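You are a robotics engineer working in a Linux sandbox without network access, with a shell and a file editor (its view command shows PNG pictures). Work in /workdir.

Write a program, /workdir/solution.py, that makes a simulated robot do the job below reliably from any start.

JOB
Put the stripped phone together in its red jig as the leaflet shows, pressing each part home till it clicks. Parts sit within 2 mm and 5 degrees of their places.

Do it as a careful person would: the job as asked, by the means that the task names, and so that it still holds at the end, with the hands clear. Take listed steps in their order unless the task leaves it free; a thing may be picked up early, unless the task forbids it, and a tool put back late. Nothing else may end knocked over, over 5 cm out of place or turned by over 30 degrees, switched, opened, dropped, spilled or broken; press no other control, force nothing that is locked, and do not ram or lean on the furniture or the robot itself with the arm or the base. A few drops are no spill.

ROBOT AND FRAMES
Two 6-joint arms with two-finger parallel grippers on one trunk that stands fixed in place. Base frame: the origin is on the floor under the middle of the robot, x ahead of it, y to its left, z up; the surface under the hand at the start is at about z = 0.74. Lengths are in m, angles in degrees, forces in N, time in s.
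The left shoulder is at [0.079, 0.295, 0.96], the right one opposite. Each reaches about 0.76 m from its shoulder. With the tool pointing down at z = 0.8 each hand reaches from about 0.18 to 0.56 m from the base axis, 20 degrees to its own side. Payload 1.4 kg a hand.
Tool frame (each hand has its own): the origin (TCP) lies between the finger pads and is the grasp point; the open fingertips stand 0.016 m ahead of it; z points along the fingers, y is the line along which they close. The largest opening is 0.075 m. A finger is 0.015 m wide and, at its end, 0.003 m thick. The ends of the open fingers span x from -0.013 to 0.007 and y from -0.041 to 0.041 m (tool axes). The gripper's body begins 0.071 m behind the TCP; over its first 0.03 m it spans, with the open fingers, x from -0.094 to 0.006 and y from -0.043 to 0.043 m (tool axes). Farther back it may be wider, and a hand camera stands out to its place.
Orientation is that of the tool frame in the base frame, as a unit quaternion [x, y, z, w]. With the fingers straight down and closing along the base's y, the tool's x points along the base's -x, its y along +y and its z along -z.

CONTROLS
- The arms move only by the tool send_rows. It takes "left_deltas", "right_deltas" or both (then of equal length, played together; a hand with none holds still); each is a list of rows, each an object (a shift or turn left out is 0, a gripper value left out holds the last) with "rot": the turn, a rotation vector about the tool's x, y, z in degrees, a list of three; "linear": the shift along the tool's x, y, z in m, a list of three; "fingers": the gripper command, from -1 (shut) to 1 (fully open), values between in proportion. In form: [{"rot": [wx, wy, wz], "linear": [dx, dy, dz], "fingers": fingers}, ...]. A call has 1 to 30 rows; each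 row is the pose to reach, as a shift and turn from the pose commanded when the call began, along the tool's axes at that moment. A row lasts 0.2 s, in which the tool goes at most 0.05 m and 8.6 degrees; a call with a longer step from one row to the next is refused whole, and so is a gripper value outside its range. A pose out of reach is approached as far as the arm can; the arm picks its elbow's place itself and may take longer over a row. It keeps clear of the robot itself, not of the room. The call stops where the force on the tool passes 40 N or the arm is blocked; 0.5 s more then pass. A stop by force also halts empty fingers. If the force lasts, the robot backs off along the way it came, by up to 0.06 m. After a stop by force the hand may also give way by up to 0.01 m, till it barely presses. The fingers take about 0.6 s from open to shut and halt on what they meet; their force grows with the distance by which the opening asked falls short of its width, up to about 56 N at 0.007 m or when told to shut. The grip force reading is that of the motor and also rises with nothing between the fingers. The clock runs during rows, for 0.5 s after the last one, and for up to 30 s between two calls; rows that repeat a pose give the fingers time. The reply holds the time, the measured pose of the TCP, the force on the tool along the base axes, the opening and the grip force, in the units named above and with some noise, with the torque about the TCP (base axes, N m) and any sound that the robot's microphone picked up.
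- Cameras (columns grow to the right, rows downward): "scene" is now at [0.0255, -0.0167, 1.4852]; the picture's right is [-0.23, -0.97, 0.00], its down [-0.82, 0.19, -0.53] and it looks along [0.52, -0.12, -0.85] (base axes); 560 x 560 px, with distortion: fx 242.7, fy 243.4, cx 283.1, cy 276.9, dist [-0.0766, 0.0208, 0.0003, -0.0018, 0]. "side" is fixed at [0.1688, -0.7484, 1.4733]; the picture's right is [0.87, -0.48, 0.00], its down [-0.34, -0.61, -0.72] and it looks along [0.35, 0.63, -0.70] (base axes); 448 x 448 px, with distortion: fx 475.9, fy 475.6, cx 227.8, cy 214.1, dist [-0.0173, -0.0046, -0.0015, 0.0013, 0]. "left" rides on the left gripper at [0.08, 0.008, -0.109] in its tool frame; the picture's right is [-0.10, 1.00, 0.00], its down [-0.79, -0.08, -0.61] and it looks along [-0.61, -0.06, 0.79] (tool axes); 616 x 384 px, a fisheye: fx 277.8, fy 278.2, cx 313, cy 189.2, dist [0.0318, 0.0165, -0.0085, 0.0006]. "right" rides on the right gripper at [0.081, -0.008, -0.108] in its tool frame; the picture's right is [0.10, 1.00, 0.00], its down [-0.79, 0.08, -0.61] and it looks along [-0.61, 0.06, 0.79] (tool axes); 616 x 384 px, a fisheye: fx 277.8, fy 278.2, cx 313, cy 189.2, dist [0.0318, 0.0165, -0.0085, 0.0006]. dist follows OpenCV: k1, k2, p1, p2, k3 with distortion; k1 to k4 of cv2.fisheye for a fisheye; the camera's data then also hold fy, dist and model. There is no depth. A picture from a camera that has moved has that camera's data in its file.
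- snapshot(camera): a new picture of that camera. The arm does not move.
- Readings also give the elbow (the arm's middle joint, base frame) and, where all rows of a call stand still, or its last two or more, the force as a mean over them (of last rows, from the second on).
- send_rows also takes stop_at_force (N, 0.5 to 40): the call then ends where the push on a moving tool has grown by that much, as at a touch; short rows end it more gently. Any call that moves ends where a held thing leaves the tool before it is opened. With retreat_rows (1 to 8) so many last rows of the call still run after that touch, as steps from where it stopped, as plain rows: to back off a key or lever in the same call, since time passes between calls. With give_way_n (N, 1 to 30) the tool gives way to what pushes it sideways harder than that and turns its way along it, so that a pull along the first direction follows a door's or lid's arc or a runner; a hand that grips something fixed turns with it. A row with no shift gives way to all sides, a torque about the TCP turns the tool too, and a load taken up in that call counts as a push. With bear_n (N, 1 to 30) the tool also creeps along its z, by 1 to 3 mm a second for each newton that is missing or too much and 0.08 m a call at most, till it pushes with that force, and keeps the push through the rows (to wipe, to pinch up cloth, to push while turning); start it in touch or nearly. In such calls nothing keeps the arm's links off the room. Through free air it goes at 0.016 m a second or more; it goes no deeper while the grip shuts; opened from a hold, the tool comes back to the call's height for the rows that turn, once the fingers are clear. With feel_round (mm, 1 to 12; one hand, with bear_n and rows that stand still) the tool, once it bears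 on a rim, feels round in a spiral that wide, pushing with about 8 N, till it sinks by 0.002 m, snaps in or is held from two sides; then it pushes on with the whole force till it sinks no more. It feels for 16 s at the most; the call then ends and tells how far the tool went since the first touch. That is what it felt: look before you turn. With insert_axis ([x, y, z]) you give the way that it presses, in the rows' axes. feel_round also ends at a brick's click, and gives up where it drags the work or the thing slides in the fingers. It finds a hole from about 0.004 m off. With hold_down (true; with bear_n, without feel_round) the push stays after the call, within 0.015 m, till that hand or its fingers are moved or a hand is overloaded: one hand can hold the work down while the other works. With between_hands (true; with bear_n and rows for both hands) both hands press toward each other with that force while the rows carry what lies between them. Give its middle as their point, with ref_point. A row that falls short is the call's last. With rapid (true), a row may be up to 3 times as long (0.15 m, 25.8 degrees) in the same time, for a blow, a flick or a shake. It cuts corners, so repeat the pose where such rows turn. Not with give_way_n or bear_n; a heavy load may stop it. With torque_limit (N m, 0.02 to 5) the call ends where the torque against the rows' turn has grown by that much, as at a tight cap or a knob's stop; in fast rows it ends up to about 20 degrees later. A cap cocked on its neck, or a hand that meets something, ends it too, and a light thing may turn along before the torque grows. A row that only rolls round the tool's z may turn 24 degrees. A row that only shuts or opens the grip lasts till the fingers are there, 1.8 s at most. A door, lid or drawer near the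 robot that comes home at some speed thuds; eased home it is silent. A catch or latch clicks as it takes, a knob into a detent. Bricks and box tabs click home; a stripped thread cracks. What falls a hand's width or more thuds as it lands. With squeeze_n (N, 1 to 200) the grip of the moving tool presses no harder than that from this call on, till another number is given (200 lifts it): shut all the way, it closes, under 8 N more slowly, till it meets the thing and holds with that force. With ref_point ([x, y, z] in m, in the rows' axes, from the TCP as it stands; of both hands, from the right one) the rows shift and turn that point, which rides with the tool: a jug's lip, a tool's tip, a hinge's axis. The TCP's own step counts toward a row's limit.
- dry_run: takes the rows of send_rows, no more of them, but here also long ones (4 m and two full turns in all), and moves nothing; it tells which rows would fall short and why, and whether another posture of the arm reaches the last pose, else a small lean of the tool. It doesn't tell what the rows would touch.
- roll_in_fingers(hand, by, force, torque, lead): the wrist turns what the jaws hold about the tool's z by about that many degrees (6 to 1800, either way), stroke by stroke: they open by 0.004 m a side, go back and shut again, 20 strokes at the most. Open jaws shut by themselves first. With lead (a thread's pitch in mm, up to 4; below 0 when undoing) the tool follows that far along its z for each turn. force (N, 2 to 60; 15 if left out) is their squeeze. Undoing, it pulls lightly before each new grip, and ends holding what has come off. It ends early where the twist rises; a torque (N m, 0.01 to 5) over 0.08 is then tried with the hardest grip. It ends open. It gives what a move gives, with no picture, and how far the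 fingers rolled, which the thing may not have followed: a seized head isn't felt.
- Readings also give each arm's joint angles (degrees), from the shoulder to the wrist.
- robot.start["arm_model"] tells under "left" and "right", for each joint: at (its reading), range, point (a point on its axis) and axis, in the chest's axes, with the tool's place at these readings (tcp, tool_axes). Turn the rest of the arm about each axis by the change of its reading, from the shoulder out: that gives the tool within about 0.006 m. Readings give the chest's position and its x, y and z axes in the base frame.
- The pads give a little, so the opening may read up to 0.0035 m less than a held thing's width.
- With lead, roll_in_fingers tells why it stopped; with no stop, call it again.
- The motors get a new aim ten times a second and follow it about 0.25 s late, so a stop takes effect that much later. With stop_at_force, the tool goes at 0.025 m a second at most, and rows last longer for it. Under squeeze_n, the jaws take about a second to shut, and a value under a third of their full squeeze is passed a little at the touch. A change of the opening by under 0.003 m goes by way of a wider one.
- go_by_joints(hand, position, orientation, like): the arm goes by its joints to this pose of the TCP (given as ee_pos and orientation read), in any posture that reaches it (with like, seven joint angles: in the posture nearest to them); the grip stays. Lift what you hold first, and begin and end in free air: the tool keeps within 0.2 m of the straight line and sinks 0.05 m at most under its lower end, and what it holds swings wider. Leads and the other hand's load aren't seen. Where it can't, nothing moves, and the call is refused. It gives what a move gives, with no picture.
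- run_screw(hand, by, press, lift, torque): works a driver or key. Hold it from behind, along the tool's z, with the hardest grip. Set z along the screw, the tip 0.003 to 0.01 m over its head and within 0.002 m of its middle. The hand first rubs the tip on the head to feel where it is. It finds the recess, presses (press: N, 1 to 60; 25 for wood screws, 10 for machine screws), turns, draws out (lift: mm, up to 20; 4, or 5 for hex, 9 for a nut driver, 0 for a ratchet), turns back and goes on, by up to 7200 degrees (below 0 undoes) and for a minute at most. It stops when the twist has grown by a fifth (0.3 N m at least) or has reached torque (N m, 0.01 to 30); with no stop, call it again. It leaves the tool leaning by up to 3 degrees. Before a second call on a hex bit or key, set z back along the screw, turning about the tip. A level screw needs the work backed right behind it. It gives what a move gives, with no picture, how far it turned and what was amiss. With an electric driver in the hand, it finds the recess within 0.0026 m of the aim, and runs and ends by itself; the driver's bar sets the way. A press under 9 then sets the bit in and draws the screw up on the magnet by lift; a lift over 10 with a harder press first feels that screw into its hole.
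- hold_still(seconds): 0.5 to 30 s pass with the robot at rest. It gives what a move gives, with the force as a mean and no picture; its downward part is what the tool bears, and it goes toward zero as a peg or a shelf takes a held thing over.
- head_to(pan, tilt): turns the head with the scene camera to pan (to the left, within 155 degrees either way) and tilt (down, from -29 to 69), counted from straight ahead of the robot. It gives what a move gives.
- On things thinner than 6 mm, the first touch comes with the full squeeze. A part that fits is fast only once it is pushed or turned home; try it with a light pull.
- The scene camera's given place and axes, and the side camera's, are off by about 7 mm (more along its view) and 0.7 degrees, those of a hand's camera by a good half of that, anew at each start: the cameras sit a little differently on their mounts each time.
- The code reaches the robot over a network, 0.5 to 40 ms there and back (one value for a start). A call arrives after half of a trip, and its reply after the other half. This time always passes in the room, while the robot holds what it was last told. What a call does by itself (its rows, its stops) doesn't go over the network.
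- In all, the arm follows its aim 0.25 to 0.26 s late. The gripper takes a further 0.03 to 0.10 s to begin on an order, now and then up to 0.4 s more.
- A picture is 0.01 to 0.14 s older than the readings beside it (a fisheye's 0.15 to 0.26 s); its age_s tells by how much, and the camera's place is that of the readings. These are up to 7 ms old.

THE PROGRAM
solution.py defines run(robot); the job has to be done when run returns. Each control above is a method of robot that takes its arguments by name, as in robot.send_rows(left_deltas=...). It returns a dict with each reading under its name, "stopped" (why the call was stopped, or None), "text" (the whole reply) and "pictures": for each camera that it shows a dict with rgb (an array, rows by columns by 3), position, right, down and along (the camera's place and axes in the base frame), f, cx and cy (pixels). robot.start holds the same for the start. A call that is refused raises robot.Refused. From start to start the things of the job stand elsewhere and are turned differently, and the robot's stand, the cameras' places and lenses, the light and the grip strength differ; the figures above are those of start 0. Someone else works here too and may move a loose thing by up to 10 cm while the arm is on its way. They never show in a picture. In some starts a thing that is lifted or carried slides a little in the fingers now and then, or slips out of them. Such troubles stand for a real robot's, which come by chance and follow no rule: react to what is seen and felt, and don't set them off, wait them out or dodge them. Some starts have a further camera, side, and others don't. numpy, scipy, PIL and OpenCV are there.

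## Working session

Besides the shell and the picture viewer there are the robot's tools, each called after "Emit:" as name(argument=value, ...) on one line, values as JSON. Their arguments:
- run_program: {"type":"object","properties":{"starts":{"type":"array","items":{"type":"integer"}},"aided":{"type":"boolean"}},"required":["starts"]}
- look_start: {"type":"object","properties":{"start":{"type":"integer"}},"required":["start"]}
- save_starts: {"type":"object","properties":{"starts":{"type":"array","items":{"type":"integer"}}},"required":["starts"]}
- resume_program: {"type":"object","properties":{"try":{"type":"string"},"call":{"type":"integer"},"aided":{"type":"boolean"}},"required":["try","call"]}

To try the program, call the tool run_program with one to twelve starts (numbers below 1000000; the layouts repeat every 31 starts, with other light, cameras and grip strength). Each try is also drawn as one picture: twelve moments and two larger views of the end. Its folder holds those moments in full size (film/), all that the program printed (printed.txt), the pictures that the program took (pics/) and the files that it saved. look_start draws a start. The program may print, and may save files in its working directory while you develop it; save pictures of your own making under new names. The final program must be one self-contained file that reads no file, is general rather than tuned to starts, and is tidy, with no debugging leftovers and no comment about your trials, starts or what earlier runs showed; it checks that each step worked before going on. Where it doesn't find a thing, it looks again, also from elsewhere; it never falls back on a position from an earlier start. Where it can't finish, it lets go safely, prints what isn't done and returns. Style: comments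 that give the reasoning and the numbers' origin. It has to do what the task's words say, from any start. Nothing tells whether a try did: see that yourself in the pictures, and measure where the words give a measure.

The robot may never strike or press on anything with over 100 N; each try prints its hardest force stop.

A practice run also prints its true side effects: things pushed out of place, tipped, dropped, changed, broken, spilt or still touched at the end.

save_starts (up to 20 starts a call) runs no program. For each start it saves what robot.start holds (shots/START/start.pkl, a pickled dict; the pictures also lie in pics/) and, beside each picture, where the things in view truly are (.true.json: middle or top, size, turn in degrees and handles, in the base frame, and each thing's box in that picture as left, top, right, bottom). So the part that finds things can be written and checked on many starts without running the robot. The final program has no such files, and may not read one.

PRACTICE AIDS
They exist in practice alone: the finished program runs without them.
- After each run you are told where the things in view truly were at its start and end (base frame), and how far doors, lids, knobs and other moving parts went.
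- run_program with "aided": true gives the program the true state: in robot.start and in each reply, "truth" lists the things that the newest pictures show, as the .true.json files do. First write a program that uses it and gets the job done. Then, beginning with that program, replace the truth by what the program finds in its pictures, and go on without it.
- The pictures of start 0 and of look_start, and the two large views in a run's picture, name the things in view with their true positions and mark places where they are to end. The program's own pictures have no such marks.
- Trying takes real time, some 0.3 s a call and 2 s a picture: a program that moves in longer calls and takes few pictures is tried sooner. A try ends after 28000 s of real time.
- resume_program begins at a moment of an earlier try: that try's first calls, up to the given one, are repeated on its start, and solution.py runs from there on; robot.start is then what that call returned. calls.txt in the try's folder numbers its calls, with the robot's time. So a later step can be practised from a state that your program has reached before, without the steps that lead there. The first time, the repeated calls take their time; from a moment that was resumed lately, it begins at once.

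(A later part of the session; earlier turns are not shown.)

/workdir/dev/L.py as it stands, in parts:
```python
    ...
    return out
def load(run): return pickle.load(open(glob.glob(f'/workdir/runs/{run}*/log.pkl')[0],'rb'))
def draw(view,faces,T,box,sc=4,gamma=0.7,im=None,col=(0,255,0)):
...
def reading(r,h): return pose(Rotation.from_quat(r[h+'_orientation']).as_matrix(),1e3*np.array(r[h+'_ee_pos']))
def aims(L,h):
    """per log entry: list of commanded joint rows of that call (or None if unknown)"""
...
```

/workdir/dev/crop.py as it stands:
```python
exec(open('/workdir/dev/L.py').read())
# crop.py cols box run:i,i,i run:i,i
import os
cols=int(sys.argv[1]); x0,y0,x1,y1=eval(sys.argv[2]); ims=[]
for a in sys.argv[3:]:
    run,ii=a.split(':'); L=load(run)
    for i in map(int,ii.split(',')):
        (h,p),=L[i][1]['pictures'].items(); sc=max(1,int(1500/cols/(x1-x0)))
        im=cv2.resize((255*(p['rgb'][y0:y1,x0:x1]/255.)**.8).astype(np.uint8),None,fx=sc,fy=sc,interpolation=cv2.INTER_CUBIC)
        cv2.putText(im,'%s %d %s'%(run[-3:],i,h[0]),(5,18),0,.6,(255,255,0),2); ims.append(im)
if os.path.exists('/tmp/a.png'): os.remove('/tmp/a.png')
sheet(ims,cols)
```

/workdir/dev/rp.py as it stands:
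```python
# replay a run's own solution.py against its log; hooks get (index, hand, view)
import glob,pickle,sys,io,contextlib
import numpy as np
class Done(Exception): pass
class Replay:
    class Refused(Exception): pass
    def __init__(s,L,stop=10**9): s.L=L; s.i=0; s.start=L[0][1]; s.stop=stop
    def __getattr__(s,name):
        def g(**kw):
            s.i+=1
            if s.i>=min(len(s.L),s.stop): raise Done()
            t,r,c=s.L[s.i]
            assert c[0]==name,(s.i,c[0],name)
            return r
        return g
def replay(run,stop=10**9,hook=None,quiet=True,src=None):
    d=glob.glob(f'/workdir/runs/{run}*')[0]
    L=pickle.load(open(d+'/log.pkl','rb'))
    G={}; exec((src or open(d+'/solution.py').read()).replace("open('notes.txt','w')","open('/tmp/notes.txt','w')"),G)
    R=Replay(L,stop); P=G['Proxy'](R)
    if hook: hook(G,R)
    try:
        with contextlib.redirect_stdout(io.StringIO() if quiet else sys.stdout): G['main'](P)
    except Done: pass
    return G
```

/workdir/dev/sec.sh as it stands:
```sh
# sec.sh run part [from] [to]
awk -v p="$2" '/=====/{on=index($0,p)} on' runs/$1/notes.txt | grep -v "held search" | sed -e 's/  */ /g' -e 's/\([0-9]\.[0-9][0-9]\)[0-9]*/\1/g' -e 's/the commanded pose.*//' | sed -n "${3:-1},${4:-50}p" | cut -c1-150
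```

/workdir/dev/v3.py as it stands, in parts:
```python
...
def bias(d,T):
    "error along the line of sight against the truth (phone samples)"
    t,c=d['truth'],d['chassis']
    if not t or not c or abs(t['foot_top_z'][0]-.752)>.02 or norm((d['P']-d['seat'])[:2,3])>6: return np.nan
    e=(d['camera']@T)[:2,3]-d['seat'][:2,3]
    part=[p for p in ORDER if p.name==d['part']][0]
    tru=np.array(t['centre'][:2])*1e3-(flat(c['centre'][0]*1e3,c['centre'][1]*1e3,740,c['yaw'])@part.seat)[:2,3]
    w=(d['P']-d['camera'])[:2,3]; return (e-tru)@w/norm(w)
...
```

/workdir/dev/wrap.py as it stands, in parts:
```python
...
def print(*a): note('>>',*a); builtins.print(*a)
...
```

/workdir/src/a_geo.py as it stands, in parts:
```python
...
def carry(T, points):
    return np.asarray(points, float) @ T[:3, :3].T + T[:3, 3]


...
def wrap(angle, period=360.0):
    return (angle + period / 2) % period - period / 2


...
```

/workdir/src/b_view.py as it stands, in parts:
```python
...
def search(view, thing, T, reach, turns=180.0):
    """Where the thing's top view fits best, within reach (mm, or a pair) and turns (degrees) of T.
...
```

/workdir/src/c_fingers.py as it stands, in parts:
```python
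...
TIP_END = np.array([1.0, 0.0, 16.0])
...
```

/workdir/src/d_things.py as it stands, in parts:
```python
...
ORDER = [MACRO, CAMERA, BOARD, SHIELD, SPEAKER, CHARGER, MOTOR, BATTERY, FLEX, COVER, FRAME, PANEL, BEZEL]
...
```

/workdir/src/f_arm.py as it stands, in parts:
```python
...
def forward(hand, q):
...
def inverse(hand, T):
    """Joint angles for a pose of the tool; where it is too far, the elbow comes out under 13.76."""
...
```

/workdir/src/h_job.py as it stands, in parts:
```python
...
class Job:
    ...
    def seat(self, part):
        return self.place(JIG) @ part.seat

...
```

```bash
cd /workdir; cat > /tmp/q.py <<'E'
exec(open('/workdir/dev/L.py').read())
L=load('022_start14')
A=aims(L,'left')
for i in (118,119,120,121):
    r=L[i][1]; q=inverse('left',reading(r,'left'))
    print(i,'read',q,carry(forward('left',q),TIP_END),r['left_joint angles'])
    if i in(118,121):
      for q in A[i][1]: print('   ',q,carry(forward('left',q),TIP_END))
E
python3 /tmp/q.py; ls runs/022_start14/pics | head -30
```

```text
118 read [-31.78  77.73  31.27  50.46 -25.84 -45.24] [586.46  33.51 745.98] [31.8, 77.6, 0.0, 31.4, 50.4, 115.9, 45.3]
    [-31.94  76.64  30.15  51.61 -26.36 -45.95] [590.13  30.75 762.14]
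    [-32.5   75.62  27.04  54.06 -27.65 -47.14] [594.89  24.88 787.98]
    [-32.5   75.62  27.04  54.06 -27.65 -47.14] [594.89  24.88 787.98]
    [-32.08  77.44  28.72  52.8  -26.67 -46.16] [588.73  30.91 760.99]
    [-31.94  77.71  29.17  52.29 -26.36 -45.87] [588.21  31.94 756.14]
    [-31.81  77.98  29.61  51.79 -26.06 -45.59] [587.64  33.   751.3 ]
    [-31.67  78.25  30.06  51.28 -25.76 -45.3 ] [587.03  34.07 746.47]
    [-31.54  78.52  30.5   50.78 -25.45 -45.02] [586.38  35.17 741.65]
    [-31.4   78.79  30.95  50.27 -25.15 -44.74] [585.68  36.29 736.84]
    [-31.4   78.79  30.95  50.27 -25.15 -44.74] [585.68  36.29 736.84]
119 read [-31.9   77.84  30.74  50.41 -25.84 -45.26] [587.87  31.14 747.82] [31.9, 77.8, 0.0, 30.9, 50.3, 115.9, 45.3]
120 read [-31.91  77.71  30.85  50.03 -25.75 -45.34] [589.04  29.86 748.84] [31.9, 77.5, 0.0, 31.3, 49.7, 115.8, 45.3]
121 read [-52.96  45.03  97.43  20.4  -28.78 -52.48] [377.   -26.3  740.96] [53.0, 45.0, 0.0, 97.4, 20.4, 118.8, 52.5]
    [-31.82  77.01  30.54  51.29 -25.82 -45.27] [588.31  31.69 756.21]
    [-31.87  76.29  29.8   52.12 -25.8  -45.3 ] [589.99  29.97 766.47]
    [-31.92  75.58  29.07  52.95 -25.77 -45.34] [591.48  28.35 776.76]
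    [-32.1   75.29  29.65  52.71 -25.8  -45.4 ] [590.18  27.03 776.71]
    [-32.63  74.44  31.37  52.   -25.87 -45.59] [586.25  23.19 776.54]
    [-33.49  73.05  34.17  50.85 -25.98 -45.89] [579.6   17.17 776.27]
    [-34.65  71.17  37.96  49.29 -26.14 -46.3 ] [570.11   9.51 775.85]
    [-36.08  68.87  42.61  47.37 -26.33 -46.8 ] [557.74   0.94 775.24]
    [-37.73  66.21  47.95  45.17 -26.55 -47.38] [542.61  -7.78 774.51]
    [-39.53  63.29  53.81  42.76 -26.79 -48.01] [525.   -15.88 773.71]
    [-41.43  60.18  60.    40.21 -27.05 -48.68] [505.44 -22.69 772.88]
    [-43.36  57.01  66.28  37.62 -27.31 -49.36] [484.64 -27.73 772.03]
    [-45.26  53.87  72.46  35.08 -27.56 -50.03] [463.47 -30.78 771.2 ]
    [-47.07  50.87  78.33  32.66 -27.8  -50.66] [442.87 -31.88 770.42]
    [-48.71  48.11  83.67  30.46 -28.02 -51.24] [423.78 -31.36 769.71]
    [-50.14  45.7   88.32  28.55 -28.22 -51.74] [407.04 -29.71 769.09]
    [-51.3   43.73  92.11  26.99 -28.37 -52.15] [393.33 -27.56 768.59]
    [-52.16  42.26  94.91  25.83 -28.49 -52.45] [383.19 -25.49 768.22]
    [-52.69  41.35  96.63  25.12 -28.56 -52.64] [376.97 -24.03 767.99]
    [-52.87  41.05  97.21  24.89 -28.58 -52.7 ] [374.88 -23.5  767.92]
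    [-53.29  41.84  95.88  24.09 -29.58 -53.71] [380.74 -32.39 769.5 ]
    [-53.71  42.66  94.55  23.29 -30.57 -54.72] [386.37 -41.22 771.1 ]
    [-53.71  42.66  94.55  23.29 -30.57 -54.72] [386.37 -41.22 771.1 ]
    [-53.29  44.48  96.23  22.03 -29.59 -53.74] [379.14 -30.16 749.67]
    [-53.15  44.84  96.58  21.53 -29.29 -53.46] [378.21 -28.5  745.53]
    [-53.02  45.21  96.94  21.02 -28.99 -53.18] [377.26 -26.81 741.4 ]
    [-52.88  45.57  97.29  20.52 -28.68 -52.89] [376.27 -25.09 737.3 ]
    [-52.75  45.93  97.65  20.01 -28.38 -52.61] [375.26 -23.34 733.23]
    [-52.61  46.29  98.01  19.51 -28.07 -52.32] [374.21 -21.57 729.18]
    [-52.61  46.47  98.11  19.67 -27.89 -52.33] [372.46 -20.22 727.11]
000_left.json
000_left.png
000_right.json
000_right.png
000_scene.json
000_scene.png
000_side.json
000_side.png
003_scene.json
003_scene.png
006_left.json
006_left.png
008_left.json
008_left.png
011_left.json
011_left.png
015_right.json
015_right.png
017_right.json
017_right.png
020_right.json
020_right.png
022_right.json
022_right.png
025_right.json
025_right.png
028_right.json
028_right.png
043_right.json
043_right.png
```

```bash
cd /workdir; python3 dev/crop.py 2 "(0,0,616,384)" 022_start14:112,126
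```

```text
(no output)
```

View /tmp/a.png

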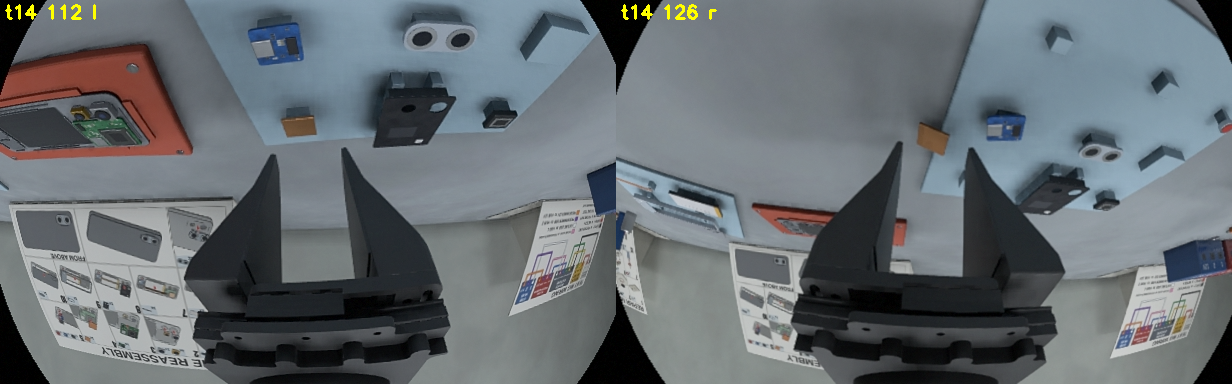

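```bash
cd /workdir; sh dev/sec.sh 022_start25 flex 1 45; echo; sh dev/sec.sh 022_start20 flex 1 75
```

```text
 ===== ['flex strip'] 283 711.7 8
 stage flex strip [ 566.29 -443.24 753. ] -98.75 None
 relay right Grip(180, -4, 0)
 look 286 right ['large rest'] innov [ 0.46 1.31 -0.14]
 locate flex strip 0.72 [1.04 0. 0. ]
 fit [ 0.44 -0.29 -0.09] 13.0 TRUTH abs [ 566. -441.] yaw -99.0 tilt 0 z [13. 15.]
 pick miss [-0.79 -0.58 -0.59 -0.02 -0.15 -0.03] [-1.5 -0.1 0.5]
 closed 6.89 27.5 [ 0.56 -0.37 -0.49 -0.02 -0.14 0.06]
 spot [ 370. -100.] -45.0 76.37 Grip(0, -24, 0)
 stage flex strip [369.45 -98.72 740. ] -45.14 Grip(0, -24, 0)
 look 295 right [] innov [0. 0. 0.]
 locate flex strip 0.35 [ 0. -8.32 -12.27]
 fit [ 0.1 -6.03 -6.64] 0.0 TRUTH abs [ 368. -102.] yaw -45.0 tilt 0 z [0. 2.]
 pick miss [-0.65 0.97 -0.86 0.01 -0.04 -0.07] [ 0.8 -1.7 5.5]
 closed 0.0 32.5 [-0.81 1.78 -1.15 -0.02 -0.03 0.08]
 >> Setback: the fingers missed the flex strip.
 stage flex strip [ 365.24 -103.04 740. ] -51.78 Grip(0, -24, 0)
 look 301 right [] innov [0. 0. 0.]
 locate flex strip 0.13 [ 24.96 -11.44 6.14]
 look 303 right ['small rest', 'jig'] innov [-1.38 -1.26 -1.41]
 hunt [ 524.1 -143.42] -86.07 0.44
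 look 305 right [] innov [0. 0. 0.]
 hunt [208.46 -23.26] -90.35 0.26
 look 307 right ['small rest', 'jig'] innov [ 0.28 -0.63 -1.4 ]
 hunt [ 542.85 -166.49] -90.35 0.56
 look 310 left ['small rest'] innov [-0.26 -0.79 -1.02]
 hunt [ 369.65 -106.49] -49.64 0.24
 look 313 right ['jig'] innov [-1.56 2.03 -0.57]
 hunt [ 362.25 -106.42] -53.92 0.32
 look 316 left ['small rest'] innov [ 0.91 -0.28 -0.35]
 hunt [210.78 -44.23] -90.35 0.29
 look 319 right [] innov [0. 0. 0.]
 hunt [ 195.54 -153.58] -83.92 0.24
 >> Setback: the flex strip isn't there.
 stage flex strip [ 542.85 -166.49 748. ] -90.35 Grip(0, -24, 0)
 look 322 right ['jig'] innov [ 0.06 0.2 -0.47]
 locate flex strip 0.47 [-24.96 -12.48 0. ]
 fit [-30.4 -13.23 -0.13] 8.0 TRUTH abs [ 364. -103.] yaw -52.0 tilt 90 z [0. 9.]
 stage flex strip [ 529.81 -136.01 748. ] -90.48 Grip(0, -24, 0)
 look 324 right ['jig'] innov [-0.22 -0.9 -0.54]
 locate flex strip 0.5 [24.96 1.04 0. ]
 fit [23.01 -0.1 0.3 ] 8.0 TRUTH abs [ 364. -103.] yaw -52.0 tilt 90 z [0. 9.]
 stage flex strip [ 529.51 -159.02 748. ] -90.18 Grip(0, -24, 0)
 look 326 right ['jig'] innov [0.11 0.11 0.06]
 locate flex strip 0.51 [24.96 1.04 0. ]

 ===== ['flex strip'] 258 665.2 8
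 stage flex strip [ 532.97 -394.51 753. ] -86.40 Grip(180, 0, -10)
 look 260 right ['large rest'] innov [0.8 1.48 0.51]
 locate flex strip 0.66 [ 1.04 -0. 0. ]
 fit [ 0.31 -0.11 -0.24] 13.0 TRUTH abs [ 515. -407.] yaw -88.0 tilt 0 z [13. 15.]
 pick miss [-0.55 0.48 0.33 -0.28 -0.09 0.09] [-0.9 -0.1 0.3]
 closed 6.5 37.5 [-0.22 -0.18 -1.25 -0.36 -0.17 0.09]
 in hand [-0.69 0.06 -0.29 0. 0.31 -0.02] [0.28 0.1 0.4 0.15 0.67 0.22] 6.5
 look 265 right ['jig'] innov [ 0.03 0.68 -0.85]
 miss [-2.42 -0.54 5.37 0.09 0.24 -0.05] [1.7 0.6 0.5] TRUTH [0. 0.2 0. ] tilt 1 z [20. 23.]
 miss [-0.61 -1.15 3.73 0.09 -0.09 0.18] [0.1 0.1 0.4] 
 miss [-0.2 -0.93 2.98 -0.07 -0.1 0.27] [-0.4 -0.6 0.5] 
 miss [-0.11 1.04 4.77 0.1 0.22 -0.05] [ 0.6 -1. 0.7] 
 miss [ 0.74 0.23 1.19 0.01 -0.02 -0.06] [ 1.1 -0.1 1. ] 
 miss [ 0.86 -1.35 1.18 -0.31 -0.17 -0.06] [-3.3 -2.1 0.2] 
 miss [-0.74 0.09 4.34 -0.06 0.23 0.03] [ 0.1 -0.5 1.2] TRUTH [1. 0.2 0. ] tilt 1 z [19. 22.]
 in hand [-0.63 0.12 -0.25 0. 0.18 -0.19] [0.26 0.1 0.4 0.15 0.67 0.22] 6.5
 look 273 right ['jig'] innov [0.15 0.83 0.13]
 miss [-0.6 0.46 4.91 0.03 0.09 -0.15] [-0.6 0.2 0.1] TRUTH [1. 0.2 0. ] tilt 1 z [19. 22.]
 miss [ 0.9 -2.2 0.4 -0.37 -0.15 -0.07] [-5.4 -1.8 0.2] 
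 miss [ 0.47 0.01 3.44 -0.13 -0.07 -0.07] [-1.4 0.2 0.9] 
 in hand [-0.71 0.12 -0.33 0. 0.35 -0.19] [0.25 0.1 0.39 0.15 0.67 0.19] 6.5
 look 277 right ['jig'] innov [-0.01 -0.25 0.12]
 miss [ 1.44 -0.75 2. -0.19 0.1 -0.15] [ 1.8 -0.3 0.4] TRUTH [ 4. -0.8 0. ] tilt 1 z [16. 19.]
 miss [ 0.34 -1.18 0.96 -0.36 -0.21 -0.16] [-0.9 -1. 0.8] 
 miss [-0.51 0.85 3.86 0.37 0.18 0.01] [ 0.1 -0.1 1.1] 
 miss [-0.06 -0.45 3.91 -0.12 0.02 0.25] [-1.4 -1. 2.1] 
 in hand [-0.66 0.15 -0.3 0. 0.2 -0.22] [0.25 0.1 0.39 0.15 0.67 0.2 ] 6.5
 look 282 right ['jig'] innov [-0.12 0.02 -0.03]
 miss [ 0.72 -0.95 2.57 -0.12 -0.01 0.16] [ 1.3 -0.1 -0.1] TRUTH [ 3. -0.8 0. ] tilt 1 z [17. 20.]
 miss [ 0.2 -0.27 3.34 0.11 0.07 0.07] [-1.7 -0.3 1.4] 
 in hand [-0.66 0.07 -0.24 0. 0.28 -0.01] [0.25 0.1 0.4 0.15 0.67 0.19] 6.5
 look 285 right ['jig'] innov [-0.21 0.5 0.02]
 miss [ 0.71 -0.23 3.94 0.1 0.19 0.29] [-0.1 -0.2 -0.1] TRUTH [3. 0.2 0. ] tilt 1 z [18. 21.]
 opened [1.45 0.28 3.84 0.1 0.19 0.21]
 look 290 right ['jig'] innov [ 1.05 -0.61 0.55]
 locate flex strip 0.71 [-0. 0. -0.]
 fit [ 0.17 0.02 -0.15] 13.10 TRUTH [3. 0.2 0. ] tilt 0 z [14. 17.]
 lies [ 0.83 -0.16 0.14]
 touch [-0.32 0.76 -0.24] [-1.9 0.5 3.1] lean 0
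 press 4 [-0.54 1.17 -0.52] [ 0.1 -0.6 6.5]
 press 6 [-0.75 1.38 -0.91] [-4.6 -2.1 7.4]
 press 9 [-1.06 1.59 -1.24] [-0.6 -0.4 10.1]
 press 13 [-1.6 1.79 -2.05] [-3.9 -1.3 14.5]
 look 299 right ['jig'] innov [-1.05 -0.02 -0.63]
 locate flex strip 0.66 [ 1.04 -1.04 -0. ]
 fit [ 1.06 -1.3 0.21] 13.10 TRUTH [ 3. -1.8 1. ] tilt 0 z [13. 15.]
 lies [ 1.9 -1.46 0.35]
 stage flex strip [ 533.02 -137.6 753.1 ] -87.99 Grip(180, 4, -10)
 look 301 right ['jig'] innov [0.03 0.07 0.23]
 locate flex strip 0.62 [ 1.04 -0. -0. ]
 fit [0.56 0.01 0.16] 13.10 TRUTH [ 3. -1.8 1. ] tilt 0 z [13. 15.]
 pick miss [-0.87 -1.28 -1.12 0.16 0. 0.16] [1.6 0.1 1. ]
 pick miss [-0.96 -1.49 -0.87 0.31 0.01 -0.08] [3.3 1.2 1.8]
 pick miss [-0.96 -0.04 -0.66 0.16 -0.16 0.08] [1.2 0.8 1.8]
 pick miss [-0.58 -0.1 -0.7 -0.09 0.08 -0.07] [ 1.2 -0.3 1.8]
 [307 send_rows] ['heard: pop, pop', 'stopped in row 3 (right hand): the held thing left the tool; 
 >> Setback: the right arm stopped: stopped in row 3 (right hand): the held thing left the tool; 
 stage flex strip [ 533.06 -138.17 753.1 ] -87.83 Grip(180, 4, -10)
 look 311 right ['jig'] innov [-0.09 0.07 -0.26]
 locate flex strip 0.07 [ 3.12 4.16 -14. ]
 look 313 right ['jig', 'large rest'] innov [-2.9 0.4 1.49]
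 hunt [ 503.17 -118.48] -87.83 0.61
 look 315 right ['jig', 'large rest'] innov [-0.08 0.16 0.35]
 hunt [547.51 -38.46] 2.16 0.53
 look 317 right ['jig', 'large rest'] innov [-2.73 0.37 0.06]
 hunt [ 503.55 -131.91] -87.83 0.56
 look 320 left ['small rest', 'jig'] innov [-0.41 0.64 -0.89]
 hunt [ 578.19 -118.22] -74.97 0.57
 look 323 right ['large rest', 'jig'] innov [-0.25 2.57 -0.25]
 hunt [ 503.35 -153.37] -87.83 0.49
 look 326 left ['small rest', 'jig'] innov [-2.84 0.43 -0.25]
 hunt [ 501.98 -124.98] -87.83 0.62
 >> Setback: the flex strip isn't there.
 stage flex strip [ 501.98 -124.98 748. ] -87.83 Grip(180, 4, -10)
```

```bash
cd /workdir; cat dev/v1.py; python3 dev/crop.py 2 "(100,0,520,260)" 022_start25:295,301 022_start20:277,290
```

```text
# v1.py run:call,call ... : overlay of fit (green) and seat+2 (red) at locate calls
exec(open('/workdir/dev/L.py').read()); sys.path.insert(0,'/workdir/dev'); import rp,os
ims=[]
for a in sys.argv[1:]:
    run,ii=a.split(':'); ii=list(map(int,ii.split(',')))
    def hook(G,R):
        old=G['Job'].locate
        def locate(s,hand,view,part,half):
            P=old(s,hand,view,part,half)
            if R.i in ii:
                C=inv(hand.camera()); T=C@P; u,v=view.project(T[:3,3]).astype(int); r=int(part.radius*2.2+10)
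                box=(max(u-r,0),max(v-r,0),u+r,v+r); sc=int(240/r)
                raw=draw(view,[],T,box,sc)
                im=draw(view,part.faces,T,box,sc)
                draw(view,part.faces[:1],C@shifted(s.seat(part),z=part.proud),box,sc,im=im,col=(255,0,0))
                ims.extend([raw,im]); print(run,R.i,offset(P,s.seat(part)),'cam',inv(P)@hand.camera()[:,3])
            return P
        G['Job'].locate=locate
    rp.replay(run,max(ii)+1,hook)
if os.path.exists('/tmp/a.png'): os.remove('/tmp/a.png')
sheet(ims,4)
```

View /tmp/a.png

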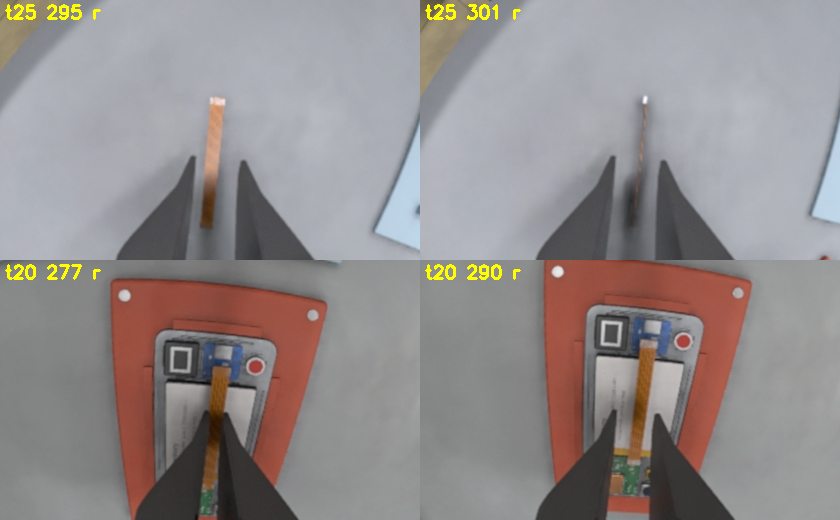

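```bash
cd /workdir; python3 dev/v1.py 022_start25:295,286 022_start20:260,290
```

```text
(no output)
```

View /tmp/a.png

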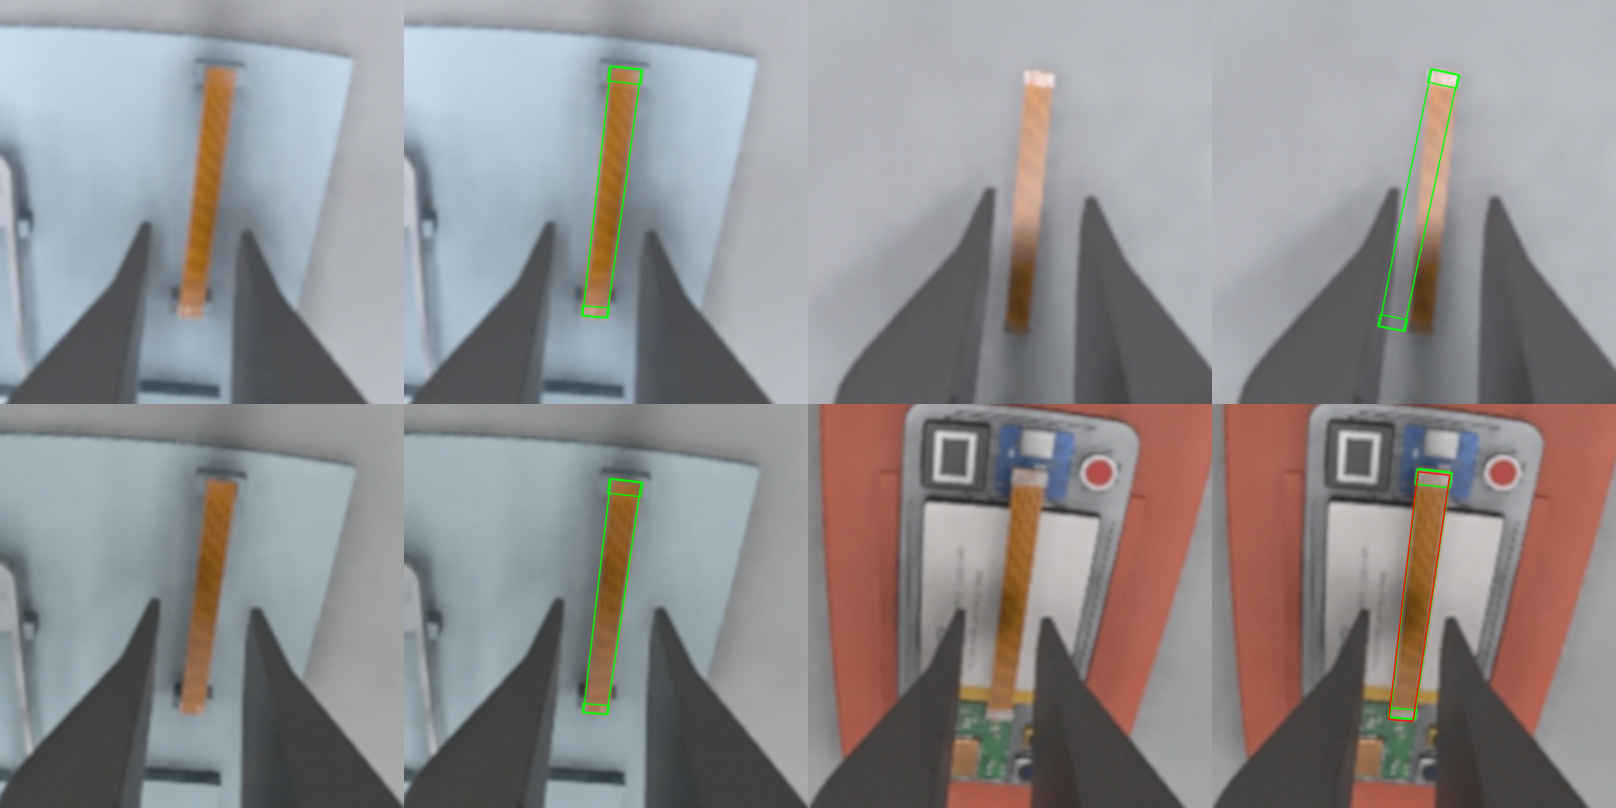

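```bash
cd /workdir; grep -E "HOME|=====" runs/022_start20/notes.txt | cut -c1-140 | head -24; cat > /tmp/q.py <<'E'
exec(open('/workdir/dev/L.py').read())
for run in ('022_start20',):
  L=load(run); last=None
  for i,(t,r,c) in enumerate(L[:310]):
    tr={x['name']:x for x in r.get('truth') or []}
    s=tr.get('bare chassis')
    if s and s!=last:
        if last is None or (s['centre'],s['yaw'],s['tilt'])!=(last['centre'],last['yaw'],last['tilt']): print(i,s['centre'],s['yaw'],s['tilt'],s['foot_top_z'])
        last=s
  for i in (0,260,290,299):
    tr={x['name']:x for x in L[i][1].get('truth') or []}
    print(i,tr.get('orange flex strip'))
E
python3 /tmp/q.py; for r in 1 2 4 5 6 17; do sh dev/sec.sh 022_start$r flex 1 300 | grep -E "TRUTH|lies|HOME" | tail -4; echo; done
```

```text
   ===== ['macro camera'] 20 73.2 0
   HOME? ['snap'] TRUTH [-0.5 -0.3  0. ] tilt 0 z [10. 15.]
   ===== ['main camera'] 52 151.3 1
   HOME? ['snap'] TRUTH [-0.8 -0.2  0. ] tilt 0 z [10. 15.]
   ===== ['main board'] 80 221.4 2
   HOME? ['snap'] TRUTH [-0.8  0.1  0. ] tilt 0 z [10. 14.]
   ===== ['copper shield'] 109 300.6 3
   HOME? ['snap'] TRUTH [-1.1  0.3  1. ] tilt 0 z [13. 15.]
   ===== ['loudspeaker'] 141 382.5 4
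   HOME? ['snap'] TRUTH [0.7 0.4 0. ] tilt 0 z [10. 15.]
   ===== ['charging board'] 175 469.6 5
   HOME? ['snap'] TRUTH [ 0.8 -0.5  0. ] tilt 0 z [10. 13.]
   ===== ['vibration motor'] 203 545.0 6
   HOME? ['snap'] TRUTH [ 0.7 -0.7 -2. ] tilt 0 z [10. 14.]
   ===== ['battery'] 229 609.6 7
   HOME? ['snap', 'pop', 'snap'] TRUTH [0.1 0.  0. ] tilt 0 z [10. 15.]
   ===== ['flex strip'] 258 665.2 8
0 [0.528, -0.14, 0.75] -90.0 0 [0.748, 0.752]
307 [0.528, -0.14, 0.751] -90.0 1 [0.749, 0.754]
308 [0.528, -0.14, 0.752] -90.0 1 [0.749, 0.755]
0 {'name': 'orange flex strip', 'centre': [0.515, -0.407, 0.754], 'size': [0.083, 0.009, 0.002], 'yaw': -88.0, 'tilt': 0, 'foot_top_z': [0.753, 0.755]}
260 {'name': 'orange flex strip', 'centre': [0.515, -0.407, 0.754], 'size': [0.083, 0.009, 0.002], 'yaw': -88.0, 'tilt': 0, 'foot_top_z': [0.753, 0.755]}
290 {'name': 'orange flex strip', 'centre': [0.525, -0.152, 0.756], 'size': [0.083, 0.009, 0.002], 'yaw': -90.0, 'tilt': 0, 'foot_top_z': [0.754, 0.757]}
299 {'name': 'orange flex strip', 'centre': [0.523, -0.152, 0.754], 'size': [0.083, 0.009, 0.002], 'yaw': -89.0, 'tilt': 0, 'foot_top_z': [0.753, 0.755]}
 miss [ 0.1 0.42 3.98 0.21 -0.3 -0.12] [0.7 0.8 0.6] TRUTH [2. 0.2 0. ] tilt 2 z [17. 21.]
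 fit [-1.89 -0.8 0.11] 13.10 TRUTH [ 0. -0.8 0. ] tilt 0 z [14. 17.]
 lies [-1.79 -0.39 -0.02]
 HOME? ['snap'] TRUTH [0. 0.2 0. ] tilt 0 z [13. 15.]

 miss [-0.19 0.33 4.97 -0.04 -0.14 -0.08] [-0.2 1. 0.5] TRUTH [2. 0.2 0. ] tilt 1 z [18. 22.]
 fit [ 0.09 0.14 -0.04] 13.10 TRUTH [2. 0.2 0. ] tilt 0 z [14. 17.]
 lies [-0.05 0.43 -0.12]
 HOME? ['snap'] TRUTH [0. 0.2 0. ] tilt 0 z [13. 15.]

 miss [-0.75 -0.16 1.29 -0.1 0.17 0.17] [-0.9 -1.1 0.2] TRUTH [1. 0.2 0. ] tilt 0 z [14. 17.]
 fit [-0.43 0.13 -0.32] 13.10 TRUTH [1. 0.2 0. ] tilt 0 z [14. 17.]
 lies [-1.17 -0.04 -0.15]
 HOME? ['snap'] TRUTH [0. 0.2 0. ] tilt 0 z [13. 15.]

 miss [-0.64 0.1 3.89 0.28 0.36 0.33] [ 1.3 0. -0.5] TRUTH [1. 1.2 0. ] tilt 1 z [17. 20.]
 fit [-0.42 -0.47 -0.14] 13.10 TRUTH [0. 0.2 0. ] tilt 0 z [14. 17.]
 lies [-1.48 -0.22 0.2 ]
 HOME? ['snap'] TRUTH [0. 0.2 0. ] tilt 0 z [13. 15.]

 miss [-0.58 0.25 3.1 0.19 0.29 -0.03] [-0.7 -0.2 0.6] TRUTH [1. 0.2 0. ] tilt 1 z [16. 19.]
 fit [-1.07 -0.25 -0.07] 13.10 TRUTH [0. 0.2 0. ] tilt 0 z [14. 17.]
 lies [-1.64 -0.01 -0.1 ]
 HOME? ['snap'] TRUTH [0. 0.2 0. ] tilt 0 z [13. 15.]

 miss [ 0.18 0.04 2.45 0.24 -0.06 0.35] [ 2.1 -1. -0.2] TRUTH [0. 0.2 0. ] tilt 0 z [16. 19.]
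 fit [ 0.07 0.07 -0.14] 13.10 TRUTH [0. 0.2 0. ] tilt 0 z [14. 17.]
 lies [0.28 0.1 0.21]
 HOME? ['snap'] TRUTH [0. 0.2 0. ] tilt 0 z [13. 15.]
```

```bash
cd /workdir; cat > dev/bias.py <<'E'
# bias.py runprefix : truth minus estimate, by part
exec(open('/workdir/dev/L.py').read()); import collections
D=collections.defaultdict(list); E=collections.defaultdict(list)
num=lambda s:np.array(list(map(float,re.findall(r'-?\d+\.?\d*(?:e-?\d+)?',s))))
for f in sorted(sum([glob.glob(f'/workdir/runs/{a}*/notes.txt') for a in sys.argv[1:]],[])):
    part=None; t=None
    for l in open(f):
        m=re.search(r"===== \['(.*?)'\]",l)
        if m: part=[p for p in ORDER if p.name==m[1]][0]
        m=re.search(r"mend (.*)",l)
        if m: part=[p for p in ORDER if p.name==m[1]][0]
        m=re.search(r"  miss \[(.*?)\] \[.*?\] TRUTH \[(.*?)\] tilt (\d+) z \[(.*?)\]",l)
        if m:
            e,t,z=num(m[1]),num(m[2]),num(m[4]); D[part.name].append([t[0]-e[0],t[1]-e[1],wrap(t[2]-e[5],part.symmetry or 1e-6),z.mean()-e[2]-part.seat[2,3],z[1]-z[0],int(m[3])])
        m=re.search(r" fit .* TRUTH \[(.*?)\] tilt (\d+) z \[(.*?)\]",l)
        if m: t=num(m[1]); z=num(m[3])
        m=re.search(r"lies \[(.*?)\]",l)
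        if m and t is not None:
            e=num(m[1]); E[part.name].append([t[0]-e[0],t[1]-e[1],wrap(t[2]-e[2],part.symmetry or 1e-6),z[0]-part.seat[2,3],z[1]-part.seat[2,3],t[0],t[1],wrap(t[2],part.symmetry or 1e-6)])
np.set_printoptions(precision=1)
for p in ORDER:
    a=np.array(D[p.name]); b=np.array(E[p.name])
    if len(a) and len(b): print('%-15s h%.1f hand n%2d'%(p.name,p.height,len(a)),np.median(a,0),a.std(0)[:4],'| lies n%2d'%len(b),np.median(b,0)[:5],b.std(0)[:3],'true sd',np.sqrt((b[:,5:]**2).mean(0)))
E
python3 dev/bias.py 021 022
```

```text
macro camera    h3.7 hand n24 [ 0.  -0.5  0.   3.1  5.   1. ] [0.6 0.6 0.6 0.8] | lies n12 [-0.6  0.1  0.5  2.   6. ] [0.3 0.6 4.4] true sd [0.5 0.5 0.7]
main camera     h4.6 hand n20 [-0.6  0.1 -0.1  2.3  5.   1. ] [0.7 0.3 0.4 0.5] | lies n12 [-0.7 -0.1  1.   2.   7. ] [0.2 0.3 1.3] true sd [0.8 0.7 0.9]
main board      h2.4 hand n29 [-0.4 -0.   0.2  1.4  4.   1. ] [0.4 0.7 0.3 0.7] | lies n 9 [-0.8  0.2 -0.3  2.   5. ] [0.3 0.3 0.4] true sd [0.9 0.4 0.5]
copper shield   h2.2 hand n19 [-0.6  1.3 -0.   1.   2.   0. ] [0.4 0.8 0.4 0.3] | lies n10 [-0.2  0.   0.   2.2  4.2] [0.5 0.4 0.7] true sd [0.9 0.6 0.4]
loudspeaker     h4.0 hand n21 [ 0.9 -0.4 -0.   2.5  4.   0. ] [0.2 0.4 0.3 0.6] | lies n13 [0.4 0.  0.3 2.  6. ] [0.4 0.4 0.3] true sd [0.9 0.5 5.5]
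charging board  h2.9 hand n22 [1.4 0.3 0.1 1.7 3.  0.5] [0.4 0.6 0.3 0.8] | lies n11 [0.9 0.2 0.2 2.  4. ] [0.2 0.5 0.4] true sd [0.8 0.5 0.3]
vibration motor h2.7 hand n19 [ 0.9 -0.4  0.   2.4  3.   0. ] [0.3 0.4 0.  0.5] | lies n 9 [ 0.8  0.2 -0.   2.   5. ] [0.5 0.6 0. ] true sd [0.7 0.6 0. ]
battery         h4.3 hand n51 [ 2.1  0.2 -0.   4.1  6.   1. ] [2.3 0.4 0.5 0.8] | lies n30 [ 1.8  0.1 -0.2  1.   7.5] [0.9 0.4 0.3] true sd [2.1 0.7 1. ]
flex strip      h1.7 hand n28 [ 1.7 -0.1  0.1  2.6  3.   1. ] [1.1 0.5 0.2 0.7] | lies n12 [ 1.6 -0.2  0.1  1.4  4.4] [1.  0.3 0.2] true sd [1.8 0.6 2.9]
board cover     h6.0 hand n15 [-0.6  0.  -0.3  3.   7.   1. ] [0.9 0.3 0.4 1.3] | lies n 4 [-0.8  0.1 -0.6  2.   8. ] [0.3 0.3 0.7] true sd [0.8 0.5 2.1]
inner frame     h6.0 hand n39 [ 1.5  0.1 -0.   3.6  8.   1. ] [1.1 0.3 0.2 0.5] | lies n23 [ 1.1  0.   0.   0.  15. ] [0.7 0.3 0.3] true sd [2.1 0.5 0.9]
back panel      h1.0 hand n14 [0.9 0.1 0.  1.4 3.  0. ] [1.  0.3 0.2 0.6] | lies n 7 [ 0.5 -0.2  0.1  1.5  3.5] [0.9 0.3 0.2] true sd [0.4 0.8 1.2]
lens bezel      h1.5 hand n12 [-0.5 -0.4  0.   1.5  2.   0. ] [0.6 0.6 0.3 0.5] | lies n 7 [-1.2 -1.   0.2  2.5  4.5] [0.8 0.6 0.4] true sd [1.  0.8 2.3]
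```

```bash
cd /workdir; cat > /tmp/q.py <<'E'
exec(open('/workdir/dev/L.py').read()); import collections
S=collections.defaultdict(collections.Counter)
for run in ('022_start17','022_start2/','022_start5','022_start4'):
  L=load(run.strip('/')) if run[-1]!='/' else pickle.load(open('/workdir/runs/'+run+'log.pkl','rb'))
  for t,r,c in L:
    for x in r.get('truth') or []: S[x['name']][tuple(x['size'])]+=1
for k,v in S.items(): print(k,v.most_common(3))
E
python3 /tmp/q.py; ls dev/v2.py ds2 | head; ls ds2 | wc -l; cat dev/v2.py dev/v3.py
```

```text
main camera [((0.012, 0.012, 0.005), 1802)]
green main board [((0.036, 0.034, 0.003), 1802)]
copper shield [((0.018, 0.02, 0.002), 1802)]
blue charging board [((0.018, 0.019, 0.003), 1802)]
black loudspeaker [((0.018, 0.017, 0.004), 1802)]
white phone battery [((0.066, 0.048, 0.004), 1802)]
orange flex strip [((0.083, 0.009, 0.002), 1802)]
black board cover [((0.037, 0.055, 0.006), 1802)]
silver inner frame [((0.136, 0.062, 0.007), 1802)]
grey back panel [((0.136, 0.062, 0.002), 1802)]
twin lens bezel [((0.03, 0.015, 0.002), 1802)]
small parts rest [((0.184, 0.19, 0.013), 1431)]
bare chassis [((0.136, 0.062, 0.004), 1708)]
orange plug [((0.011, 0.011, 0.046), 1325)]
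large parts rest [((0.204, 0.262, 0.013), 1238)]
macro camera [((0.009, 0.009, 0.005), 1682)]
vibration motor [((0.01, 0.01, 0.003), 1388)]
phone leaflet [((0.42, 0.193, 0.265), 134)]
microscope head [((0.096, 0.078, 0.156), 43)]
silver camera tube [((0.03, 0.03, 0.046), 7)]
dev/v2.py

ds2:
021_start11.pkl
021_start14.pkl
021_start17.pkl
021_start2.pkl
021_start25.pkl
021_start5.pkl
021_start9.pkl
7
# collect locate / in-hand samples of runs into ds2/<run>.pkl
exec(open('/workdir/dev/L.py').read()); sys.path.insert(0,'/workdir/dev'); import rp,os
os.makedirs('ds2',exist_ok=True)
for run in sys.argv[1:]:
    run,_,stop=run.partition(':'); out=[]
    def hook(G,R):
        old=G['Job'].locate; oldh=G['Job'].measure_hold
        def rec(kind,s,hand,view,part,P):
            t=s.robot.truth.get(G['NAMES'][part]); c=s.robot.truth.get('bare chassis')
            out.append(dict(kind=kind,run=run,i=R.i,part=part.name,pic=hand.picture,free=view.free>0,grey=view.grey,camera=hand.camera(),P=P,seat=s.seat(part),
              truth=t and dict(t),chassis=c and dict(c),slot=s.place(G['rest_of'](part))@part.slot,plates=[p.name for p in getattr(view,'plates',[])]))
        def locate(s,hand,view,part,half):
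            P=old(s,hand,view,part,half); rec('locate',s,hand,view,part,P); return P
        def mh(s,view,grip,held):
            H=oldh(s,view,grip,held); rec('held',s,s.right,view,grip.part,s.right.tool()@H); return H
        G['Job'].locate=locate; G['Job'].measure_hold=mh
    rp.replay(run,int(stop or 10**6),hook)
    pickle.dump(out,open(f'ds2/{run}.pkl','wb')); print(run,len(out))
exec(open('/workdir/dev/L.py').read()); import os
D=[d for f in sorted(glob.glob('ds2/02*')) for d in pickle.load(open(f,'rb'))]
def prep(d,part):
    view=View(d['pic']); view.free=d['free'].astype(np.float32); view.grey=d['grey']; T=inv(d['camera'])@d['P']
    m=Match(view,part.faces,T,2.0); m.blur=0.9/view.focal[0]; return view,T,m
def cost(pre,thing):
    view,T0,m=pre; m.faces=thing.faces; T=T0; prior=np.diag(1/np.square([2,2,0.1,0.2,0.2,4]))
    paints=[None]+list(thing.paints); trust=np.array([0.02 if p is None else 1.5 for p in paints]); usual=told=np.array([p or (70,70,70) for p in paints])*view.grey/100
    for _ in range(7):
        r,J,area,colours=m.compare(T,usual,trust)
        usual=(np.einsum("tk,tkc->kc",area,colours)+10*told)/(area.sum(0)+10)[:,None]
        var=np.square(r).sum((1,2))/(3*m.use.sum(1)+1)+6; noise=np.sqrt(24*var)
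        J=(J/noise[:,None,None,None]).reshape(-1,6); H=J.T@J+prior
        T=T@step(np.linalg.solve(H,J.T@(r/noise[:,None,None]).ravel()-prior@unstep(inv(T0)@T)))
    return (np.log(var)*m.use.sum(1)).sum()/m.use.sum(),T
def bias(d,T):
    "error along the line of sight against the truth (phone samples)"
    t,c=d['truth'],d['chassis']
    if not t or not c or abs(t['foot_top_z'][0]-.752)>.02 or norm((d['P']-d['seat'])[:2,3])>6: return np.nan
    e=(d['camera']@T)[:2,3]-d['seat'][:2,3]
    part=[p for p in ORDER if p.name==d['part']][0]
    tru=np.array(t['centre'][:2])*1e3-(flat(c['centre'][0]*1e3,c['centre'][1]*1e3,740,c['yaw'])@part.seat)[:2,3]
    w=(d['P']-d['camera'])[:2,3]; return (e-tru)@w/norm(w)
def report(part,label,pieces,S,pre):
    th=Thing('x',pieces); R=[cost(p,th) for p in pre]; b=np.array([bias(d,r[1]) for d,r in zip(S,R)])
    k=np.array([d['kind']=='held' for d in S])
    print(label,'cost %.3f'%np.mean([r[0] for r in R]),'bias held %.2f lying %.2f'%(np.nanmean(b[k]),np.nanmean(b[~k])),'sd %.2f'%np.nanstd(b),flush=True)
if __name__=='__main__':
  S=[d for d in D if d['part']==MACRO.name]; pre=[prep(d,MACRO) for d in S]; print(len(S))
  G,K,B=(115,90,38),(20,20,22),(24,34,75)
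  for top,lens,dia,r in [(3.4,4.6,6.2,0),(3.4,4.2,6.2,0),(3.4,3.8,6.2,0),(3.4,3.5,6.2,0),(3.0,3.6,6.2,0),(3.0,4.0,6.2,0),(3.8,4.2,6.2,0),(3.8,4.6,6.2,0),(3.4,3.8,5.8,0),(3.4,3.8,6.6,0),(3.4,3.8,6.2,1)]:
    report(MACRO,(top,lens,dia,r),[Piece(G,(8.6,8.6),0,top,r=r),disc(K,dia,top,lens),disc(B,3.0,lens,lens)],S,pre)
```

```bash
cd /workdir; for r in 1 4 20; do sh dev/sec.sh 022_start$r battery 1 34 | grep -E "stage|closed|in hand|TRUTH|lies|HOME|opened|touch|press|heard"; echo; done
```

```text
 stage battery [ 403.2 -230.66 753. ] -99.75 Grip(180, 0, 0)
 fit [-0.68 -0.07 -0.07] 13.0 TRUTH abs [ 393. -245.] yaw -102.0 tilt 0 z [13. 17.]
 closed 47.5 16.4 [-0.64 0.52 0.62 -0.12 -0.17 -0.24]
 in hand [-0.53 -0.04 -0.68 0.17 0.38 -0.25] [0.05 0.03 0.08 0.12 0.09 0.06] 47.5
 miss [-0.64 -0.54 6.15 0.17 0.48 -0.33] [0.9 0.3 0.6] TRUTH [2.1 0. 0. ] tilt 0 z [18. 23.]
 in hand [-0.45 -0.02 -0.62 0.19 0.36 -0.3 ] [0.04 0.03 0.07 0.12 0.08 0.06] 47.5
 miss [-0.23 -0.15 4.92 -0.2 0.1 -0.03] [-0.2 -0.4 -0.1] TRUTH [2.1 0. 0. ] tilt 1 z [16. 21.]
 opened [-0.44 -0.15 4.92 -0.2 0.11 -0.03]
 fit [-0.98 0.13 0.2 ] 12.0 TRUTH [0.1 0. 0. ] tilt 0 z [12. 16.]
 lies [-1.26 -0. 0.16]
 [254 send_rows] ['heard: snap']
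 touch [-0.26 -0.07 -2.26] [-2. -0.9 2.2] lean 0
 HOME? ['snap'] TRUTH [0.1 0. 0. ] tilt 0 z [10. 15.]

 stage battery [ 315.88 -354.11 753. ] -82.30 Grip(0, -12, 10)
 fit [-0.16 0.23 -0.14] 13.0 TRUTH abs [ 313. -355.] yaw -81.0 tilt 0 z [13. 17.]
 closed 47.4 16.0 [ 0.25 -0.08 -0.2 0.07 0.08 0.31]
 in hand [ 0.75 0.06 -1.46 0.02 -3.32 0.02] [0.02 0.03 0.09 0.14 0.14 0.06] 47.4
 miss [ 2.53 -0.31 6.08 -0.11 -3.42 0.26] [-1. -0.3 0.4] TRUTH [ 2.1 -1. 0. ] tilt 2 z [17. 24.]
 in hand [ 0.38 0.33 0.12 -0.08 -2.65 -0.24] [0.03 0.04 0.12 0.14 0.18 0.06] 47.4
 miss [ 0.33 -0.31 5.28 -0.3 0.55 -0.21] [-0.5 0.5 -0.6] TRUTH [ 0.1 -1. 0. ] tilt 1 z [15. 21.]
 opened [ 0.53 -0.21 5.28 -0.3 0.55 -0.21]
 fit [0.07 0.47 0.29] 12.0 TRUTH [0.1 0. 0. ] tilt 0 z [12. 16.]
 lies [ 0.68 -0.1 0.05]
 [274 send_rows] ['heard: snap']
 touch [ 0.37 -0.03 -2.26] [ 1.2 -0.5 2.8] lean 0
 HOME? ['snap'] TRUTH [0.1 0. 0. ] tilt 0 z [10. 15.]

 stage battery [ 526. -289.41 753. ] -86.27 Grip(180, 8, 0)
 fit [-0.41 -0.43 -0.01] 13.0 TRUTH abs [ 512. -301.] yaw -88.0 tilt 0 z [13. 17.]
 closed 47.19 16.4 [ 1.57 -0.27 0.16 -0.02 0.05 0.25]
 in hand [ 0.25 0.02 -1.32 0.15 0.72 -0.01] [0.06 0.03 0.08 0.1 0.07 0.06] 47.19
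 miss [-1.08 -0.74 5.46 0.11 0.29 0.08] [-0.1 0.2 0.8] TRUTH [1.1 0. 0. ] tilt 0 z [17. 22.]
 in hand [ 0.22 0.07 -1.39 0.15 0.79 -0.06] [0.07 0.03 0.09 0.11 0.08 0.06] 47.19
 miss [ 0.74 -1.01 5.03 -0.3 0.05 0. ] [-0.5 0.8 -0.6] TRUTH [ 3.1 -1. 0. ] tilt 1 z [16. 22.]
 in hand [ 0.36 0.04 -1.19 0.22 0.73 -0.06] [0.06 0.03 0.08 0.11 0.07 0.06] 47.19
 miss [ 0.42 -0.24 4.1 -0.06 0.09 -0.05] [ 0.3 -0.2 -1.3] TRUTH [2.1 0. 0. ] tilt 1 z [15. 20.]
 opened [ 1.21 0.09 4.05 -0.23 0.09 -0.2 ]
 fit [ 0.65 -0.09 0.03] 12.0 TRUTH [2.1 0. 0. ] tilt 0 z [12. 16.]
 lies [ 1.05 -0.32 -0.01]
 touch [-1.25 0.88 -1.65] [-0.9 -1. 3.3] lean 0
 [252 send_rows] ['heard: snap']
 press 4 [-1.69 1.71 -2.35] [3.8 1.2 6.7]
 [253 send_rows] ['heard: pop']
 fit [-2.25 -0.15 0.12] 12.0 TRUTH [0.1 0. 0. ] tilt 0 z [12. 16.]
 lies [-1.24 -0.45 0.11]
 [257 send_rows] ['heard: snap']
 touch [-0.43 0.73 -2.5 ] [-1.5 -0.7 3.1] lean 0
```

```bash
cd /workdir; (python3 dev/v2.py 022_start1/ 2>&1 | tail -1) ; sed -i 's|d=glob.glob(f./workdir/runs/{run}\*.)\[0\]|d=f"/workdir/runs/{run}"|' dev/rp.py; sed -i "s|glob.glob(f'/workdir/runs/{run}\*/log.pkl')\[0\]|f'/workdir/runs/{run}/log.pkl'|" dev/L.py; grep -n "runs" dev/rp.py dev/L.py
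export OMP_NUM_THREADS=1; (time python3 dev/v2.py 022_start1 022_start2 022_start4 022_start3) > /tmp/o1 2>&1 & (python3 dev/v2.py 022_start5 022_start6 022_start17 022_start20:305 022_start25:300) > /tmp/o2 2>&1; wait; cat /tmp/o1 /tmp/o2
```

```text
FileNotFoundError: [Errno 2] No such file or directory: '/workdir/runs/022_start1/film/log.pkl'
dev/rp.py:17:    d=f"/workdir/runs/{run}"
dev/L.py:12:def load(run): return pickle.load(open(f'/workdir/runs/{run}/log.pkl','rb'))
Still running in the background as job /tmp/bash_jobs.1000/a75e1407ad13 (pid 6472).
```

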